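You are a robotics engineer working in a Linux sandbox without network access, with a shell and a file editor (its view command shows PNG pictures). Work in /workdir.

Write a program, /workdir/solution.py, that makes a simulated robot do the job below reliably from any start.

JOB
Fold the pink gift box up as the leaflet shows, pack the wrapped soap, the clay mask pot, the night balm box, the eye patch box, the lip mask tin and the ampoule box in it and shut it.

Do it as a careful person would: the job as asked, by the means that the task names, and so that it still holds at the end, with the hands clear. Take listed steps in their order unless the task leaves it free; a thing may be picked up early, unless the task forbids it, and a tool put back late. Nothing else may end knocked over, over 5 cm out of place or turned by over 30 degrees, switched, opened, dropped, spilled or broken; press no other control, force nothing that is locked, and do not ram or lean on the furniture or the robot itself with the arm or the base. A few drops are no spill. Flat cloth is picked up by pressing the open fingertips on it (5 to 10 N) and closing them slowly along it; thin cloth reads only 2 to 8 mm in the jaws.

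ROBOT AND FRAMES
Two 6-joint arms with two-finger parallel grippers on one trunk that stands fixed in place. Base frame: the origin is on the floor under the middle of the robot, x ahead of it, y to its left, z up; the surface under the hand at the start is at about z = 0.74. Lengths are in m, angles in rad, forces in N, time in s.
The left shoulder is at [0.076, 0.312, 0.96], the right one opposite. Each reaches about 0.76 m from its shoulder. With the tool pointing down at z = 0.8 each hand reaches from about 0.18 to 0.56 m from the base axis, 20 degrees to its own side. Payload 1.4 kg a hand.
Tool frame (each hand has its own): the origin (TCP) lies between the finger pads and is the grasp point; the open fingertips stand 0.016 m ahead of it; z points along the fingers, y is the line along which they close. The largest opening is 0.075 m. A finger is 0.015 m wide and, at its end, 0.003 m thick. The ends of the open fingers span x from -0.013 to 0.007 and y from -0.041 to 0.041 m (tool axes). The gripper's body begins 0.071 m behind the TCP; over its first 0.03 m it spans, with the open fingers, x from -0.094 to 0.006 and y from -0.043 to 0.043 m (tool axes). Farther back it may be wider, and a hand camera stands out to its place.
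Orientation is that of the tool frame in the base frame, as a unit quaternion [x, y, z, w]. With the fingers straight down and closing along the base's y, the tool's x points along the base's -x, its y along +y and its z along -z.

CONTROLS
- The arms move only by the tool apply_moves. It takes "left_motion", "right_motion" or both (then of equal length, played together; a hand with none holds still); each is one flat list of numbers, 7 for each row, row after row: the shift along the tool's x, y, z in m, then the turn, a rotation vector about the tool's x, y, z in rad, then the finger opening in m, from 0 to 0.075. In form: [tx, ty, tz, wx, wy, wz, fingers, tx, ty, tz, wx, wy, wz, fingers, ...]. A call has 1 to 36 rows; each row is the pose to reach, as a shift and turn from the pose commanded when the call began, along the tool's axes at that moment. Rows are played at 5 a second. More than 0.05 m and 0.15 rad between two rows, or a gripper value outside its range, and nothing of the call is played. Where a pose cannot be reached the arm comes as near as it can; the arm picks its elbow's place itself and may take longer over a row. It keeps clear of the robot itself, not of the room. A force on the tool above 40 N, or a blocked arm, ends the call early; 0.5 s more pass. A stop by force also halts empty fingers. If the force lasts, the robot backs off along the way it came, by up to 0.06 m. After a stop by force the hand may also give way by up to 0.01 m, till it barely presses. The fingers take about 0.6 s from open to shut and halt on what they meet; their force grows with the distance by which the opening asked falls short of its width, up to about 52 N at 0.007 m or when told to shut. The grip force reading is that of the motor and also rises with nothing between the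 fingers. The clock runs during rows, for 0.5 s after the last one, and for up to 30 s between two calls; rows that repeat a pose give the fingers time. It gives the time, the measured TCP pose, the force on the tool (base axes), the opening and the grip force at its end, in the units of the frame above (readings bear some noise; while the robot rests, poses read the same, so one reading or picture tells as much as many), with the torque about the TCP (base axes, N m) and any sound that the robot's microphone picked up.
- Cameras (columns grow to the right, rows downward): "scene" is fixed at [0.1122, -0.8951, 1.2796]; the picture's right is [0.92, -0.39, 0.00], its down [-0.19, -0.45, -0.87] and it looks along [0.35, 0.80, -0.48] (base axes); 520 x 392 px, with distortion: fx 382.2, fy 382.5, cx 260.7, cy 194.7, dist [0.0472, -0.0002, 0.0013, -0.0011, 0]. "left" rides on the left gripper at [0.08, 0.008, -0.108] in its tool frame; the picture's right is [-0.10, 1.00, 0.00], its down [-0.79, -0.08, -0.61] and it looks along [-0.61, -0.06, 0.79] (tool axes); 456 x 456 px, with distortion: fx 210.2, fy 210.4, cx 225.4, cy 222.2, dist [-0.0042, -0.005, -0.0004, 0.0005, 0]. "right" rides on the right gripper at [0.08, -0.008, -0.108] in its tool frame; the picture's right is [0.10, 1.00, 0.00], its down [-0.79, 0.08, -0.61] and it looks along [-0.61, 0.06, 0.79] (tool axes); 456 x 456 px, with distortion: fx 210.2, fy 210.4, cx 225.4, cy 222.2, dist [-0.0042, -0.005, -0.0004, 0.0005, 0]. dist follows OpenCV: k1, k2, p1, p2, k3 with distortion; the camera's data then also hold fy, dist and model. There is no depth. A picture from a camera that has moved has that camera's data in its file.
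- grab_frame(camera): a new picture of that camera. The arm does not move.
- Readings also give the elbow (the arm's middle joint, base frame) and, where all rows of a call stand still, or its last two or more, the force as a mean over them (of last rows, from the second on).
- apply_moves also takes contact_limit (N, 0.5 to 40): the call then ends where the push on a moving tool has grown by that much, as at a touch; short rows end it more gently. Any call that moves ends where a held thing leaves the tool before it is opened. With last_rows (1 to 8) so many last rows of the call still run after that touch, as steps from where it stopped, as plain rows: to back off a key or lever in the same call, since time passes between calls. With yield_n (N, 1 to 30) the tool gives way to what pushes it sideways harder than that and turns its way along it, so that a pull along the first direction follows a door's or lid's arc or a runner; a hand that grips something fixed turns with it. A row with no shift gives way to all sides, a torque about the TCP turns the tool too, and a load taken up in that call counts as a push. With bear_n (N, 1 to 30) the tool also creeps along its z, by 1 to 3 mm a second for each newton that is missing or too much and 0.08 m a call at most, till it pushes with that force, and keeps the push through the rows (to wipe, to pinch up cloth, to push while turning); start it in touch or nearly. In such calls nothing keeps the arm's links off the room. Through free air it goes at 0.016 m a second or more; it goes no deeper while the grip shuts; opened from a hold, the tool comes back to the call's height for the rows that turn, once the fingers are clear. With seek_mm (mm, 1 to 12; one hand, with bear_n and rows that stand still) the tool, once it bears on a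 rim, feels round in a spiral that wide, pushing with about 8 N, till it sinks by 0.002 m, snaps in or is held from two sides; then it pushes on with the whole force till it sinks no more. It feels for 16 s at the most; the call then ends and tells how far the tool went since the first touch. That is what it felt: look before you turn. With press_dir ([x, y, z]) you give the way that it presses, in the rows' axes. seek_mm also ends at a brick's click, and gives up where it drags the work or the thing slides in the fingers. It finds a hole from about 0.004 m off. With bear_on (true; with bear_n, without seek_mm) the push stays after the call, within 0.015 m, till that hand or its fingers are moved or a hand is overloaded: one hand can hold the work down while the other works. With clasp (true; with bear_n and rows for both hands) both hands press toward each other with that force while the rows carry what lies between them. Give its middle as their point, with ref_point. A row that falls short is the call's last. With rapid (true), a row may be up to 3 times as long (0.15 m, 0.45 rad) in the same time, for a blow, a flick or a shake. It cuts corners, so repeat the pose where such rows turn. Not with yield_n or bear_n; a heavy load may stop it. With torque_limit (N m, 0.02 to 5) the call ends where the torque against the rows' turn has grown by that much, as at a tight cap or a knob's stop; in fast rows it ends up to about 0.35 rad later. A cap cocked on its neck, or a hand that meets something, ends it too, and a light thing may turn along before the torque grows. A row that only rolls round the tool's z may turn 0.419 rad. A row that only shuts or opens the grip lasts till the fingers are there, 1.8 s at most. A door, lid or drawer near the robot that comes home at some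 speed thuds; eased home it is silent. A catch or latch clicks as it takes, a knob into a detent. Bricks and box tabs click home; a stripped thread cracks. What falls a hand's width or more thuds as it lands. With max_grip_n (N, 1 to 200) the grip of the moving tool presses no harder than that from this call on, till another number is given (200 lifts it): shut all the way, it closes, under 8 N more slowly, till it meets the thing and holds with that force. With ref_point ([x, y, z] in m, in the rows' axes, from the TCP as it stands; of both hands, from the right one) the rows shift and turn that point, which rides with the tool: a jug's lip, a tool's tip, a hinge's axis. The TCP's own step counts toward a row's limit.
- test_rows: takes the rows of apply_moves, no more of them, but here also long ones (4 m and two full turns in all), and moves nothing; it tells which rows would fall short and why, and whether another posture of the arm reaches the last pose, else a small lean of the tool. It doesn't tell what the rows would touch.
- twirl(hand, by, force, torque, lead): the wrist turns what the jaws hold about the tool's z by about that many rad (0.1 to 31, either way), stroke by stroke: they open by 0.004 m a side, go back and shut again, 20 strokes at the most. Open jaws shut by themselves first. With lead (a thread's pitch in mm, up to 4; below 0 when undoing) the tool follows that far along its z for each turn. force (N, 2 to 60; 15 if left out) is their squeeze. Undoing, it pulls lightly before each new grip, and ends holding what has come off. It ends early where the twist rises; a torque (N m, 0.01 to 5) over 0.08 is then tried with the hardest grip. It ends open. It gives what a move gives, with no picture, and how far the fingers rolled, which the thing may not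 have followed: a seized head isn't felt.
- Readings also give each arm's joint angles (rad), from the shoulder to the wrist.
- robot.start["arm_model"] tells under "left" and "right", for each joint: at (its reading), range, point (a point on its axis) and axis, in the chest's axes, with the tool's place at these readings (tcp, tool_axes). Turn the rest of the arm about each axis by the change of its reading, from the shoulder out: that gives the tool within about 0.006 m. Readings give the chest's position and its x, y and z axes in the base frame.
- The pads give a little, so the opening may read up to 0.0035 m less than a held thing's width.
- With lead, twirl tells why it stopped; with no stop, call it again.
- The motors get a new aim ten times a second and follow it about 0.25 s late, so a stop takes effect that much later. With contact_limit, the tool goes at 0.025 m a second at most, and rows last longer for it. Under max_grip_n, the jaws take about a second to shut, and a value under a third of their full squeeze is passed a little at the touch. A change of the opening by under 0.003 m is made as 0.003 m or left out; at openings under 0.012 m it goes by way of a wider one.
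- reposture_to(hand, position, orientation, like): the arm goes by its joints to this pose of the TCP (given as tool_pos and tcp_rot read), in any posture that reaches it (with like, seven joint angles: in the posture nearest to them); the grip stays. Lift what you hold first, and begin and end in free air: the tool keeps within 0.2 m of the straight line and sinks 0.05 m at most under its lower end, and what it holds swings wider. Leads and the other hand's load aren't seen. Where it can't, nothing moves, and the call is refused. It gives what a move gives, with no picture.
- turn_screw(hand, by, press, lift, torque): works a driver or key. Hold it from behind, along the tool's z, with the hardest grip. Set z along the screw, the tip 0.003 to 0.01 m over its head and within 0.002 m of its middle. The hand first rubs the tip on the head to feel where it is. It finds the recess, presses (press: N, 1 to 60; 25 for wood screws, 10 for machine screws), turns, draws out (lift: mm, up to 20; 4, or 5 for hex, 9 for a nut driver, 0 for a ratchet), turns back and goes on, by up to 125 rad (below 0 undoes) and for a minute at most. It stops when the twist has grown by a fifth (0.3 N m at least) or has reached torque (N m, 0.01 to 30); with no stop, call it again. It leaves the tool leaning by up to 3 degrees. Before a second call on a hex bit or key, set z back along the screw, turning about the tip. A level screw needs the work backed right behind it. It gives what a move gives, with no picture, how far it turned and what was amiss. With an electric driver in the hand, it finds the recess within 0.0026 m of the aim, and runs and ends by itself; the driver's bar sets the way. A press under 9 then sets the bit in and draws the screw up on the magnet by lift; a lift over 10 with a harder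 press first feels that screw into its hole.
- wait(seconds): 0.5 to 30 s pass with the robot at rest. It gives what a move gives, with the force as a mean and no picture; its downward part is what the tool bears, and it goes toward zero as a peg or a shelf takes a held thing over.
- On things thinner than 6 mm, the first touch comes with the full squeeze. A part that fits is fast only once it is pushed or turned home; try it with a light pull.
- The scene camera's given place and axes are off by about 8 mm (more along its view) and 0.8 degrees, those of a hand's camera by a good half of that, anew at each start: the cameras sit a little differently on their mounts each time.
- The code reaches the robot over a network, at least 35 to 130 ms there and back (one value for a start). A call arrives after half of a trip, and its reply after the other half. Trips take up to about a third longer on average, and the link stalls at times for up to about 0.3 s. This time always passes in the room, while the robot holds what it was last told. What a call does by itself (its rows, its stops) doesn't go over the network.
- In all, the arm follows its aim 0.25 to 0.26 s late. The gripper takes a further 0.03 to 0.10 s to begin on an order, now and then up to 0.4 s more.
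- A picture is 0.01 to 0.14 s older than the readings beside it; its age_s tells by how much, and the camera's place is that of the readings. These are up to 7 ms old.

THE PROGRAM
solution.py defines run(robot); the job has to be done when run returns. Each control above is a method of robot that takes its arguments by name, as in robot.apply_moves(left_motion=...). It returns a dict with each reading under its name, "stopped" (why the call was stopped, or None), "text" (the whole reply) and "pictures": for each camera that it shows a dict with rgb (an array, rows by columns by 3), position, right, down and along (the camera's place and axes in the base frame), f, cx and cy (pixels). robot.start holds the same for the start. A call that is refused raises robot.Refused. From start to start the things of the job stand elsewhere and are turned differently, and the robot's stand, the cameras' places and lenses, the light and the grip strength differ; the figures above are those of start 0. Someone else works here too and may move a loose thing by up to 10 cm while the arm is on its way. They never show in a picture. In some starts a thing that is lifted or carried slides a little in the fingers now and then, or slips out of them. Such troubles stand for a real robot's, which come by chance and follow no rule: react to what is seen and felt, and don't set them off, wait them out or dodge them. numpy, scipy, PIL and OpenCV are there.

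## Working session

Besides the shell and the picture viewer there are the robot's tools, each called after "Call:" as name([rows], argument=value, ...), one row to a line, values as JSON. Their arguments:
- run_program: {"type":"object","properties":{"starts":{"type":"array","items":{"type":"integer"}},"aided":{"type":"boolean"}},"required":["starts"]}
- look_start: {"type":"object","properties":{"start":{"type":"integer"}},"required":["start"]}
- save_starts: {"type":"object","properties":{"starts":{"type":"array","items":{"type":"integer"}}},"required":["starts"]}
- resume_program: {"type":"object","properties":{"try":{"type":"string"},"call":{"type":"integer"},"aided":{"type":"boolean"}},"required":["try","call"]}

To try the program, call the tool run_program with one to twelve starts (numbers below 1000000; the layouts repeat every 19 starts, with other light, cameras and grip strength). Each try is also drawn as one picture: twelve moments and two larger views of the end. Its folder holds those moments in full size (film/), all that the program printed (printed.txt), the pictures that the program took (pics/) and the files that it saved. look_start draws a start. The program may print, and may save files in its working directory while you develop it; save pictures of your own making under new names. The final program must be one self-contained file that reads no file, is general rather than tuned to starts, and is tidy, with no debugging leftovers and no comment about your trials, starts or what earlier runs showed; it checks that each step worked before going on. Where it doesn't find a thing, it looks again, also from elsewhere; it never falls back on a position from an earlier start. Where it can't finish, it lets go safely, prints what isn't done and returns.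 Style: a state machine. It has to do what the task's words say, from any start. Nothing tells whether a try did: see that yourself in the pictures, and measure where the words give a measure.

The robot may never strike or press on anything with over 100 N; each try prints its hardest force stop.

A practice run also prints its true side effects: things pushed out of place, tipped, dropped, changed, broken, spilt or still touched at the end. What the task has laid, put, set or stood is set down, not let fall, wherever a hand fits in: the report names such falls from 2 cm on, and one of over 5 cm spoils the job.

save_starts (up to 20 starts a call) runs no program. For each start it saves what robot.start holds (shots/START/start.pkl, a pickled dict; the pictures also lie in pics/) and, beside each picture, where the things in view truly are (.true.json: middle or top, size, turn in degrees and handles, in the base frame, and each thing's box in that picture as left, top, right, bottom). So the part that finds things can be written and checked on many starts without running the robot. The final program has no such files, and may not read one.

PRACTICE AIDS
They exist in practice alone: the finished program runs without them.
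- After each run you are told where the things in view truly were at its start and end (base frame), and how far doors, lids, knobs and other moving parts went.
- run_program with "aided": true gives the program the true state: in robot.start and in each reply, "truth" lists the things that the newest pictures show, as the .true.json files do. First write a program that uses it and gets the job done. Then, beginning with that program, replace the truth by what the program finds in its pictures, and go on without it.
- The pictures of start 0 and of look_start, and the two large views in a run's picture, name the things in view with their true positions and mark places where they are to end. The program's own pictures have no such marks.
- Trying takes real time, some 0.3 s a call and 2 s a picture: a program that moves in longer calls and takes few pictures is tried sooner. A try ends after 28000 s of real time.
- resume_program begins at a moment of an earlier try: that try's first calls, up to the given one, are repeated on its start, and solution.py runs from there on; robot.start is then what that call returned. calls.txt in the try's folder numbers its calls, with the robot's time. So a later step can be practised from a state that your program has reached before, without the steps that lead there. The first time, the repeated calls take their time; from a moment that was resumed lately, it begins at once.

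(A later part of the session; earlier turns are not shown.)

```bash
cd /workdir; ls dev; wc -l dev/p*.py
```

```text
an1.py
an2.py
base0.py
cl.py
e_scrape.py
fitk.py
fitk2.py
fl.sh
kin0.py
last.sh
lib.py
looks.sh
mont.py
old_claw.py
p1_core.py
p2_box.py
p3_see.py
p4_know.py
p5_arm.py
p5_room.py
p6_rig.py
p7_fold.py
p8_wall.py
rect.py
show.py
t1.py
t10.py
t11.py
t12.py
t13.py
t14.py
t15.py
t16.py
t17.py
t2.py
t3.py
t4.py
t5.py
t6.py
t7.py
t8.py
t9.py
tilt.py
top.py
tr.sh
x.sh
x_bot.py
x_dev.py
y.sh
  166 dev/p1_core.py
  122 dev/p2_box.py
  258 dev/p3_see.py
  170 dev/p4_know.py
  241 dev/p5_arm.py
   42 dev/p5_room.py
  243 dev/p6_rig.py
  209 dev/p7_fold.py
  101 dev/p8_wall.py
 1552 total
```

```bash
cd /workdir/dev; cat p1_core.py p2_box.py
```

```text
import itertools
import math

import cv2
import numpy as np
from scipy.linalg import block_diag
from scipy.spatial.transform import Rotation

HANDS = ("left", "right")
UP = np.array([0.0, 0.0, 1.0])
OPEN = 0.075
TIP = np.array([0.0, 0.0, 0.016])       # end of the shut fingers, tool frame


# ---------------------------------------------------------------- geometry

def unit(v):
    v = np.asarray(v, float)
    return v / np.linalg.norm(v)


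def turn(axis, angle):
    """Rotation matrix about a unit axis."""
    x, y, z = axis
    c, s = math.cos(angle), math.sin(angle)
    k = 1 - c
    return np.array([[c + x * x * k, x * y * k - z * s, x * z * k + y * s],
                     [y * x * k + z * s, c + y * y * k, y * z * k - x * s],
                     [z * x * k - y * s, z * y * k + x * s, c + z * z * k]])


def rot_exp(w):
    angle = math.sqrt(w[0] ** 2 + w[1] ** 2 + w[2] ** 2)
    return np.eye(3) if angle < 1e-12 else turn(np.asarray(w) / angle, angle)


def rot_log(R):
    w = 0.5 * np.array([R[2, 1] - R[1, 2], R[0, 2] - R[2, 0], R[1, 0] - R[0, 1]])
    s, c = math.sqrt(w @ w), 0.5 * (R[0, 0] + R[1, 1] + R[2, 2] - 1)
    if c < -0.99:
        return Rotation.from_matrix(R).as_rotvec()
    return w if s < 1e-9 else w * (math.atan2(s, c) / s)


def pose(R=None, p=(0.0, 0.0, 0.0)):
    T = np.eye(4)
    if R is not None:
        T[:3, :3] = R
    T[:3, 3] = p
    return T


def inverse(T):
    return pose(T[:3, :3].T, -T[:3, :3].T @ T[:3, 3])


def carry(T, points):
    return np.asarray(points, float) @ T[:3, :3].T + T[:3, 3]


def shifted(T, way):
    return pose(T[:3, :3], T[:3, 3] + way)


def twisted(T, twist, pivot):
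    """A pose shifted by twist[:3] and turned by twist[3:] about a pivot."""
    R = rot_exp(twist[3:])
    return pose(R, pivot - R @ pivot + twist[:3]) @ T


def blend(A, B, t):
    R = A[:3, :3] @ rot_exp(t * rot_log(A[:3, :3].T @ B[:3, :3]))
    return pose(R, A[:3, 3] + t * (B[:3, 3] - A[:3, 3]))


def apart(A, B):
    """Distance and angle between two poses."""
    return (float(np.linalg.norm(A[:3, 3] - B[:3, 3])),
            float(np.linalg.norm(rot_log(A[:3, :3].T @ B[:3, :3]))))


def axes(z, x):
    """Tool axes with the fingers along z and the camera side towards x."""
    z = unit(z)
    x = unit(np.asarray(x, float) - z * (z @ x))
    return np.column_stack([x, np.cross(z, x), z])


def tool_at(point, R, contact=TIP):
    """Tool pose that puts a point of the tool at a place."""
    return pose(R, np.asarray(point, float) - R @ contact)


class Kinematics:
    """Forward and inverse kinematics of one arm, from the robot's own arm model."""
    JOINTS = [0, 1, 3, 4, 5, 6]
    SQUARE = np.radians([0, 0, 90, 90, 90, 0])      # upper arm up, forearm ahead, fingers down

    def __init__(self, start, hand):
        model = start["arm_model"][hand]
        chest = np.array(start["chest position"])
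        self.q0 = np.array(model["at"])[self.JOINTS]
        self.range = np.array(model["range"])[self.JOINTS]
        self.point = np.array(model["point"])[self.JOINTS] + chest
        self.axis = np.array([unit(model["axis"][j]) for j in self.JOINTS])
        R = Rotation.from_matrix(np.array(model["tool_axes"]).T).as_matrix()
        self.home = pose(R, np.array(model["tcp"]) + chest)
        tool, axis, point = self.chain(self.SQUARE)
        self.sense = np.sign(axis.sum(1)) * [1, 1, 1, 1, -1, -1]    # the arms mirror each other
        wrist = np.r_[point[5, :2], point[4, 2]]
        self.base, self.wrist = point[0] * [1, 1, 0], carry(inverse(tool), wrist)
        flat = (np.vstack([point[1:4], wrist]) - self.base) @ [1j, 0, 1]
        self.shoulder, self.links = flat[0], np.diff(flat)     # as z + ix in the arm's plane

    def chain(self, q):
        """Tool pose, and the axis and a point of each joint."""
        R, t = np.eye(3), np.zeros(3)
        axis, point = np.empty((6, 3)), np.empty((6, 3))
        for j in range(6):
            axis[j], point[j] = R @ self.axis[j], R @ self.point[j] + t
            R = R @ turn(self.axis[j], q[j] - self.q0[j])
            t = point[j] - R @ self.point[j]
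        return pose(R, t) @ self.home, axis, point

    def forward(self, q):
        return self.chain(q)[0]

    def jacobian(self, q):
        T, axis, point = self.chain(q)
        return np.vstack([np.cross(axis, T[:3, 3] - point).T, axis.T])

    def solve(self, T):
        """Joint angles for a pose or an array of poses; out of reach, the elbow is straight."""
        T = np.asarray(T)
        wrist = T[..., :3, :3] @ self.wrist + T[..., :3, 3] - self.base
        heading = np.arctan2(wrist[..., 1], wrist[..., 0])
        c, s = np.cos(heading)[..., None], np.sin(heading)[..., None]
        flat = T[..., 2, :3] + 1j * (c * T[..., 0, :3] + s * T[..., 1, :3])
        aside = c * T[..., 1, :3] - s * T[..., 0, :3]
        pitch = np.angle(-flat[..., 2])
        upper, fore, last = self.links
        span = (wrist[..., 2] + 1j * np.hypot(wrist[..., 0], wrist[..., 1])
                - last * np.exp(1j * pitch) - self.shoulder)
        cosine = (abs(span) ** 2 - abs(upper) ** 2 - abs(fore) ** 2) / (2 * abs(upper * fore))
        elbow = np.arccos(np.clip(cosine, -1, 1)) - np.angle(fore / upper)
        shoulder = np.angle(span / (upper + fore * np.exp(1j * elbow)))
        ahead = (flat * np.exp(-1j * pitch)[..., None]).imag
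        return self.SQUARE + self.sense * np.stack(
            [heading, shoulder, elbow, pitch - shoulder - elbow, -np.arcsin(aside[..., 2]),
             np.arctan2(ahead[..., 1], -ahead[..., 0])], -1)

    def balls(self, T):
        """Middles of the balls that cover the hand and the forearm, for an array of poses."""
        T = np.asarray(T)
        heading, shoulder, elbow, wrist = np.moveaxis(
            ((self.solve(T) - self.SQUARE) * self.sense)[..., :4], -1, 0)
        upper, fore, last = self.links
        first = self.shoulder + upper * np.exp(1j * shoulder)
        link, down = fore * np.exp(1j * (shoulder + elbow)), np.exp(1j * (shoulder + elbow + wrist))
        flat = np.stack([0.3 * link, 0.65 * link, link, link + last * down,
                         link + (last - 0.009 + 0.077j) * down], -1) + first[..., None]
        arm = self.base + np.stack([flat.imag * np.cos(heading)[..., None],
                                    flat.imag * np.sin(heading)[..., None], flat.real], -1)
        hand = np.array([[-0.005, 0.03, -0.015, 1], [-0.005, -0.03, -0.015, 1],
                         [-0.044, 0, -0.1, 1], [0.065, 0, -0.1, 1]]) @ T[..., :3, :].swapaxes(-1, -2)
        return np.concatenate([arm, hand], -2)


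# ---------------------------------------------------------------- the box

TABLE = 0.74
CARD = 0.0015                           # thickness of the card
MID = 0.00085                           # height of the creases over the table


class Panel:
    """A flat part of the blank. Measures are in mm in the flat blank: u across the
    sides, v towards the front wall, from the middle of the floor."""

    def __init__(self, parent, hinge, out, outline):
        self.parent = parent
        self.hinge = np.array([*hinge, 0.0]) / 1000
        self.out = np.array([*out, 0.0])
        self.axis = np.cross(self.out, UP)
        corners = np.array([[u, v, 0.0] for u, v in outline]) / 1000
        sides = np.roll(corners, -1, 0) - corners
        if np.cross(sides[0], sides[1])[2] < 0:
            corners = corners[::-1]
            sides = np.roll(corners, -1, 0) - corners
        self.corners = corners
        self.normals = np.array([unit(np.cross(s, UP)) for s in sides])
        self.limits = (self.normals * corners).sum(1)
        self.length = float(((corners - self.hinge) @ self.out).max())
        rim = np.vstack([np.linspace(a, a + side, int(np.linalg.norm(side) / 0.005) + 2)
                         for a, side in zip(corners, sides)])
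        self.rim = rim[(rim - self.hinge) @ self.out > 0.003] if parent else rim[:0]


def both_ways(half):
    return half + [(-u, v) for u, v in half[::-1]]


def blank_panels():
    panels = {
        "floor": Panel(None, (0, 0), (1, 0), both_ways([(96, -74.5), (96, 74.5)])),
        "front": Panel("floor", (0, 74.5), (0, 1), both_ways([(95.5, 74.5), (95.5, 126.5)])),
        "top": Panel("front", (0, 126.5), (0, 1), both_ways([(95.5, 126.5), (95.5, 131.3)])),
        "inner": Panel("top", (0, 131.3), (0, 1), both_ways([(93, 131.3), (93, 182.7)])),
        "back": Panel("floor", (0, -74.5), (0, -1), both_ways([(95.5, -126.5), (95.5, -74.5)])),
        "lid": Panel("back", (0, -126.5), (0, -1), both_ways([(92.5, -268.5), (92.5, -126.5)])),
        "flap": Panel("lid", (0, -268.5), (0, -1), both_ways([(76.5, -313.5), (87.6, -268.5)])),
    }
    for name, s in (("near", -1), ("far", 1)):
        def mirror(outline):
            return [(s * u, v) for u, v in outline]
        panels[name] = Panel("floor", (s * 96, 0), (s, 0), mirror(
            [(96, -72.2), (148, -72.2), (148, 72.2), (96, 72.2)]))
        panels[name + " front ear"] = Panel(name, (s * 122, 72.2), (0, 1), mirror(
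            [(97.6, 72.2), (146.8, 72.2), (146.8, 113), (135.7, 131.5), (97.6, 131.5)]))
        panels[name + " back ear"] = Panel(name, (s * 122, -72.2), (0, -1), mirror(
            [(97.6, -72.2), (146.8, -72.2), (146.8, -110.5), (135.7, -128.8), (97.6, -128.8)]))
        panels[name + " wing"] = Panel("lid", (s * 92.5, -197), (s, 0), mirror(
            [(92.5, -129), (136.2, -179), (136.2, -245.5), (92.5, -263.5)]))
    return panels


PANELS = blank_panels()
CREASES = [name for name in PANELS if name != "floor"]


def lineage(name):
    return [name] + lineage(PANELS[name].parent) if name else []


CARRIES = {crease: np.array([crease in lineage(name) for name in PANELS]) for crease in CREASES}


class Box:
    """Where the box stands and how far each crease is folded (rad)."""

    def __init__(self, x, y, yaw, folds=None):
        self.x, self.y, self.yaw = x, y, yaw
        self.folds = dict.fromkeys(CREASES, 0.0) | (folds or {})

    def moved(self, x, y, yaw):
        return Box(x, y, yaw, self.folds)

    def turned(self, angle, point):
        """Turned about a point of its own."""
        way = turn(UP, self.yaw) @ (point - turn(UP, angle) @ point)
        return self.moved(self.x + way[0], self.y + way[1], self.yaw + angle)

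    def folded(self, folds):
        return Box(self.x, self.y, self.yaw, self.folds | folds)

    def frame(self):
        return pose(turn(UP, self.yaw), [self.x, self.y, TABLE])

    def frames(self):
        """For each panel, the motion from the flat blank to where it is now."""
        frames = {"floor": self.frame() @ pose(p=UP * MID)}
        for name in CREASES:
            panel = PANELS[name]
            R = turn(panel.axis, self.folds[name])
            frames[name] = frames[panel.parent] @ pose(R, panel.hinge - R @ panel.hinge)
        return frames

    def corners(self):
        return np.vstack([carry(T, PANELS[name].corners) for name, T in self.frames().items()])

    def rims(self, *without):
        """Points on the edges of the panels that stand off the table."""
        points = np.vstack([carry(T, PANELS[name].rim) for name, T in self.frames().items()
                            if name not in without])
        return points[points[:, 2] > TABLE + 0.008]


def first_hit(frames, origin, rays):
    """Number of the panel that each ray meets first, or -1."""
    nearest, hit = np.full(len(rays), np.inf), np.full(len(rays), -1)
    for k, (name, T) in enumerate(frames.items()):
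        panel = PANELS[name]
        start, ways = carry(inverse(T), origin), rays @ T[:3, :3]
        depth = -start[2] / np.where(np.abs(ways[:, 2]) < 1e-9, 1e-9, ways[:, 2])
        inside = ((start + depth[:, None] * ways) @ panel.normals.T <= panel.limits).all(1)
        inside &= (depth > 0) & (depth < nearest)
        nearest[inside], hit[inside] = depth[inside], k
    return hit
```

```bash
cd /workdir/dev; cat p5_arm.py p5_room.py
```

```text
# ---------------------------------------------------------------- the arms

STIFFNESS = np.array([180.0, 330.0, 160.0, 20.0, 10.0, 10.0])      # of the joints, N m per rad
FLEX = 0.00012                          # m per N that the links give, unseen by the motors
ELBOW_RANGE = (0.6, 2.78)
SLAB = 0.185                            # low down, the hands keep ahead of the robot's base plate
BULK = np.array([[0.08, 0.0, -0.108], [-0.04, 0.05, -0.085], [-0.04, -0.05, -0.085],
                 [-0.04, 0.0, -0.17]])  # camera, ends of the fingers' rail and wrist
RADII = np.array([0.054, 0.054, 0.056, 0.035, 0.035, 0.022, 0.022, 0.04, 0.044])    # of its balls


def arms_apart(first, second):
    """The least gap between one arm's balls at some poses and the other's at some others.
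    Axes before those of the poses are kept."""
    between = np.linalg.norm(first[..., :, None, :, None, :] - second[..., None, :, None, :, :],
                             axis=-1)
    return (between - RADII - RADII[:, None]).min((-4, -3, -2, -1))


def touches(poses, width, points, margin):
    """Whether a hand at any of some poses comes that near to any of some points."""
    poses = np.reshape(poses, (-1, 4, 4))
    x, y, z = np.moveaxis((points - poses[:, None, :3, 3]) @ poses[:, :3, :3], -1, 0)
    back, aside = TIP[2] - z, np.abs(y) - width / 2
    finger = ((back > -margin) & (x < 0.007 + margin) & (x > -0.004 - 0.9 * back - 1.3 * margin)
              & (x > -0.06 - margin) & (aside > -margin)
              & (aside < np.interp(back, [0, 0.03, 0.066], [0.003, 0.006, 0.021]) + margin))
    body = (back > 0.08 - margin) & (np.abs(x) < 0.095 + margin) & (np.abs(y) < 0.055 + margin)
    return bool((finger | body).any())


class Trouble(Exception):
    """A step can't be done as it was planned."""


class Halt(Trouble):
    """The robot didn't play a move to its end."""


class Arm:
    """Moves one hand along true tool poses."""

    def __init__(self, rig, hand):
        self.rig, self.hand = rig, hand
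        self.kin = Kinematics(rig.robot.start, hand)
        self.aim = self.kin.home            # commanded pose, as the motors see it
        self.width = OPEN                   # commanded opening
        self.goal = self.kin.home           # true pose that was last asked for
        self.trim = np.zeros(3)             # makes up for the joints' friction and sag
        self.mounts = []                    # fits of how the camera sits on the hand

    def get(self, name):
        return self.rig.reading[f"{self.hand}_{name}"]

    def joints(self):
        return np.array(self.get("joint angles"))[Kinematics.JOINTS]

    def read_pose(self):
        return pose(Rotation.from_quat(self.get("tcp_rot")).as_matrix(), self.get("tool_pos"))

    def error(self, q):
        """Twist from the pose that the motors tell to the true one."""
        return self.rig.estimate.arm_error(self.hand, self.kin.jacobian(q))

    def tool(self):
        T = self.read_pose()
        return twisted(T, self.error(self.joints()), T[:3, 3])

    def view(self, picture):
        """A picture of this hand's camera, placed as well as the fingers in it tell."""
        tool, width = self.read_pose(), self.get("gripper_width")
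        if len(self.mounts) < 8:
            twist, share = fit_mount(picture, tool, width)
            if share > 0.7:
                self.mounts.append(twist)
        view = View(picture, self.hand)
        seat = inverse(tool) @ view.pose
        if self.mounts:
            seat = twisted(seat, np.median(self.mounts, 0), seat[:3, 3])
        view.pose = view.given = tool @ seat
        view.pivot, view.gain = tool[:3, 3], Estimate.arm_gain(self.kin.jacobian(self.joints()))
        hide_gripper(view, tool, width)
        return view

    def reaches(self, poses, spare=0.0):
        """Whether the arm can take a pose, or each of an array of them, with room to spare."""
        poses = np.asarray(poses)
        q, (low, high) = self.kin.solve(poses), self.kin.range.T
        bulk = poses[..., :3, :3] @ BULK.T + poses[..., :3, 3:]
        clear = (bulk[..., 0, :] > SLAB + spare) | (bulk[..., 2, :] > TABLE + 0.16)
        return ((np.minimum(q - low, high - q).min(-1) > 0.08 + 5 * spare) & clear.all(-1)
                & (q[..., 2] > ELBOW_RANGE[0] + 16 * spare) & (q[..., 2] < ELBOW_RANGE[1] - 6 * spare)
                & (bulk[..., 2, :].min(-1) > TABLE + 0.035))

    def effort(self, poses):
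        """How far the joints have to go to each pose."""
        return np.abs((self.kin.solve(poses) - self.joints()) * [2, 2, 2, 1, 1, 0.5]).sum(-1)

    def pressing(self, T, point, force):
        """The pose to ask for so that the tool stands at T while a force acts on it at a point."""
        q = self.kin.solve(T)
        give = self.kin.jacobian(q).T @ np.r_[force, np.cross(point - T[:3, 3], force)] / STIFFNESS
        return self.kin.forward(q - give) @ inverse(self.kin.forward(q)) @ T

    def touch(self, T):
        """Come down to about a pose, till the fingers stand on what is there."""
        self.move(shifted(T, 0.01 * UP), hold=1)
        self.settle()
        free = self.get("force")[2]
        for depth in np.arange(0.001, 0.012, 0.002):
            self.move(shifted(T, -depth * UP), step=0.006)
            if self.get("force")[2] - free > 7:
                break
        self.trim = np.zeros(3)

    def bear(self, T, point, force):
        """Come down to a pose in which the fingers touch, and press with that force."""
        self.move(shifted(T, 0.012 * UP), hold=1)
        self.settle()
        self.lean(T, point, force)

    def lean(self, T, point, force):
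        """From just over a pose in which the fingers touch, press with that force."""
        self.move(shifted(T, -0.003 * UP), self.pressing(T, point, force * UP), step=0.005, hold=1)
        for _ in range(3):
            if self.keep(None, force):
                break
            self.move(hold=1)

    def keep(self, T, force):
        """While pressing down, trim the aim towards that force and towards the place of a pose.
        It tells whether the force was right already."""
        softness = (self.kin.jacobian(self.joints())[2] ** 2 / STIFFNESS).sum() + FLEX
        missing = force + 2 - self.get("force")[2]          # the joints' friction reads as 2 N
        self.trim = self.trim - UP * np.clip(0.4 * missing * softness, -0.003, 0.003)
        if T is not None:
            miss = (T[:3, 3] - self.tool()[:3, 3]) * [1, 1, 0]
            self.trim = self.trim + np.clip(0.7 * miss, -0.008, 0.008)
        return abs(missing) < 4.5

    def move(self, *path, width=None, step=0.04, turn_step=0.13, hold=0, **options):
        """Go through poses, each given alone or with a finger opening."""
        self.width = self.width if width is None else width
        rows = []
        before, opening = self.aim, self.width
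        for item in path or [self.goal]:
            self.goal, self.width = item if isinstance(item, tuple) else (item, self.width)
            error = self.error(self.kin.solve(self.goal))
            after = twisted(self.goal, np.r_[self.trim, 0, 0, 0] - error, self.goal[:3, 3])
            count = max(1, math.ceil(max(np.array(apart(before, after)) / [step, turn_step])))
            rows += [(blend(before, after, t), opening + t * (self.width - opening))
                     for t in np.arange(1, count + 1) / count]
            before, opening = after, self.width
        rows += rows[-1:] * hold
        for first in range(0, len(rows), 36):
            self.play(rows[first:first + 36], options)

    def play(self, rows, options):
        back, flat = inverse(self.aim), []
        for T, width in rows:
            D = back @ T
            flat += [*D[:3, 3], *rot_log(D[:3, :3]), min(max(width, 0.0), OPEN)]
        self.rig.call("apply_moves", **{self.hand + "_motion": [float(x) for x in flat]}, **options)
        self.aim = rows[-1][0]
        stopped = self.rig.reading["stopped"]
        if stopped or "out of reach" in self.rig.reading["text"]:
            for arm in self.rig.arms.values() if stopped else [self]:
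                arm.resume()
            raise Halt(f"the {self.hand} hand was stopped: {stopped or 'out of reach'}")

    def resume(self):
        """After a stop the command is where the hand has got to."""
        self.aim, self.goal, self.trim = self.read_pose(), self.tool(), np.zeros(3)

    def settle(self, within=0.0015):
        """In free air, take out what the tool is off its goal."""
        for _ in range(2):
            miss = self.goal[:3, 3] - self.tool()[:3, 3]
            if np.linalg.norm(miss) > 0.02:
                goal = self.goal
                self.resume()
                self.move(goal, hold=1)
            elif np.linalg.norm(miss) > within:
                self.trim = self.trim + 0.8 * miss
                self.move(hold=1)

    def route(self, T):
        """The way to a pose by the joints, no lower than its lower end where that can be."""
        start, end = self.kin.solve([self.goal, T])
        lowest, path = min(self.goal[2, 3], T[2, 3]), []
        for t in np.linspace(0, 1, int(np.abs(end - start).max() / 0.11) + 2)[1:]:
            between = self.kin.forward(start + t * (end - start))
            raised = shifted(between, UP * max(0.0, lowest - between[2, 3]))
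            path.append(raised if self.reaches(raised) else between)
        return path

    def travel(self, T, width=None):
        self.trim = np.zeros(3)
        self.move(*self.route(T), width=width, step=0.048, turn_step=0.145, hold=1)

    @property
    def berth(self):
        """Where the hand waits, over its own base."""
        side = np.sign(self.kin.base[1])
        return tool_at([0.26, 0.38 * side, TABLE + 0.2], axes(-UP, [-1.0, 0.0, 0.0]))

    def lift_off(self):
        """Stop pressing down, without dragging what is under the fingers."""
        here = self.tool()
        self.trim = np.zeros(3)
        self.move(shifted(here, 0.003 * UP), shifted(here, 0.015 * UP), step=0.008)

    def rise(self, height, **options):
        """Go straight up, or up and in where the arm is too short, till the tip is that high."""
        way = max(TABLE + height - carry(self.goal, TIP)[2], 0.0) * UP
        inward = unit((self.kin.base - self.goal[:3, 3]) * [1, 1, 0])
        poses = [shifted(self.goal, way + k * inward) for k in np.arange(0, 0.1, 0.01)]
        if way.any():
            self.move(poses[int(np.argmax(self.reaches(poses)))], **options)

    @property
    def other(self):
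        return self.rig.right if self is self.rig.left else self.rig.left

    def gap(self, poses):
        """How near the arm comes to the other one at some poses."""
        return arms_apart(self.kin.balls(poses), self.other.kin.balls([self.other.goal]))

    def back_out(self):
        """From wherever the hand is, open it a little and draw it back and up."""
        self.resume()
        self.move(width=min(self.get("gripper_width") + 0.02, OPEN), hold=2, max_grip_n=200)
        inward = unit((self.kin.base - self.goal[:3, 3]) * [1, 1, 0])
        for way in (0.03 * UP - 0.02 * self.goal[:3, 2], 0.05 * UP):
            poses = [shifted(self.goal, way + k * inward) for k in (0.0, 0.015, 0.04, -0.03)]
            fit = [self.reaches(T) and self.gap([T]) > min(self.gap([self.goal]), 0.01)
                   for T in poses]
            if any(fit) and carry(self.goal, TIP)[2] < TABLE + 0.12:
                self.move(poses[int(np.argmax(fit))])


# ---------------------------------------------------------------- the table

CELL = 0.005
GRID = np.stack(np.meshgrid(np.arange(0.0, 1.0, CELL), np.arange(-1.0, 0.7, CELL), [TABLE],
                            indexing="ij"), -1)[:, :, 0]


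def distances(mask):
    """For each cell of the table's map, how far it is from the nearest cell outside a mask."""
    return cv2.distanceTransform(mask.astype(np.uint8), cv2.DIST_L2, 5) * CELL


class Room:
    """A map of where the table bears the box, and of what is in its way."""

    def __init__(self, table, things):
        self.inside, self.clear = distances(table), distances(~things)

    @staticmethod
    def least(field, T, points):
        """The least value of a map under some points, for each of some motions."""
        where = T[:, :2, :3] @ np.asarray(points).T + T[:, :2, 3:] - GRID[0, 0, :2, None]
        i, j = np.clip((where / CELL).round().astype(int), 0,
                       np.array(field.shape)[:, None] - 1).swapaxes(0, 1)
        return field[i, j].min(1)

    def bears(self, T, points, spare):
        return self.least(self.inside, T, points) > spare if len(points) else True

    def passable(self, model, now, shifts):
        """Which shifts of x, y and yaw keep the box on the table and clear of other things."""
        corners = model.corners()
        outline = np.vstack([corners, (corners + np.roll(corners, 1, 0)) / 2])
        good = np.ones(len(shifts), bool)
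        for field, points, least in ((self.inside, [[0, 0, 0], [0, -0.12, 0]], 0.05),
                                     (self.clear, outline, 0.02)):
            least = min(least, self.least(field, places(*now)[None], points)[0])
            for t in (1.0, 0.66, 0.33):
                good[good] = self.least(field, places(*(now + t * shifts[good]).T), points) >= least
        return good
```

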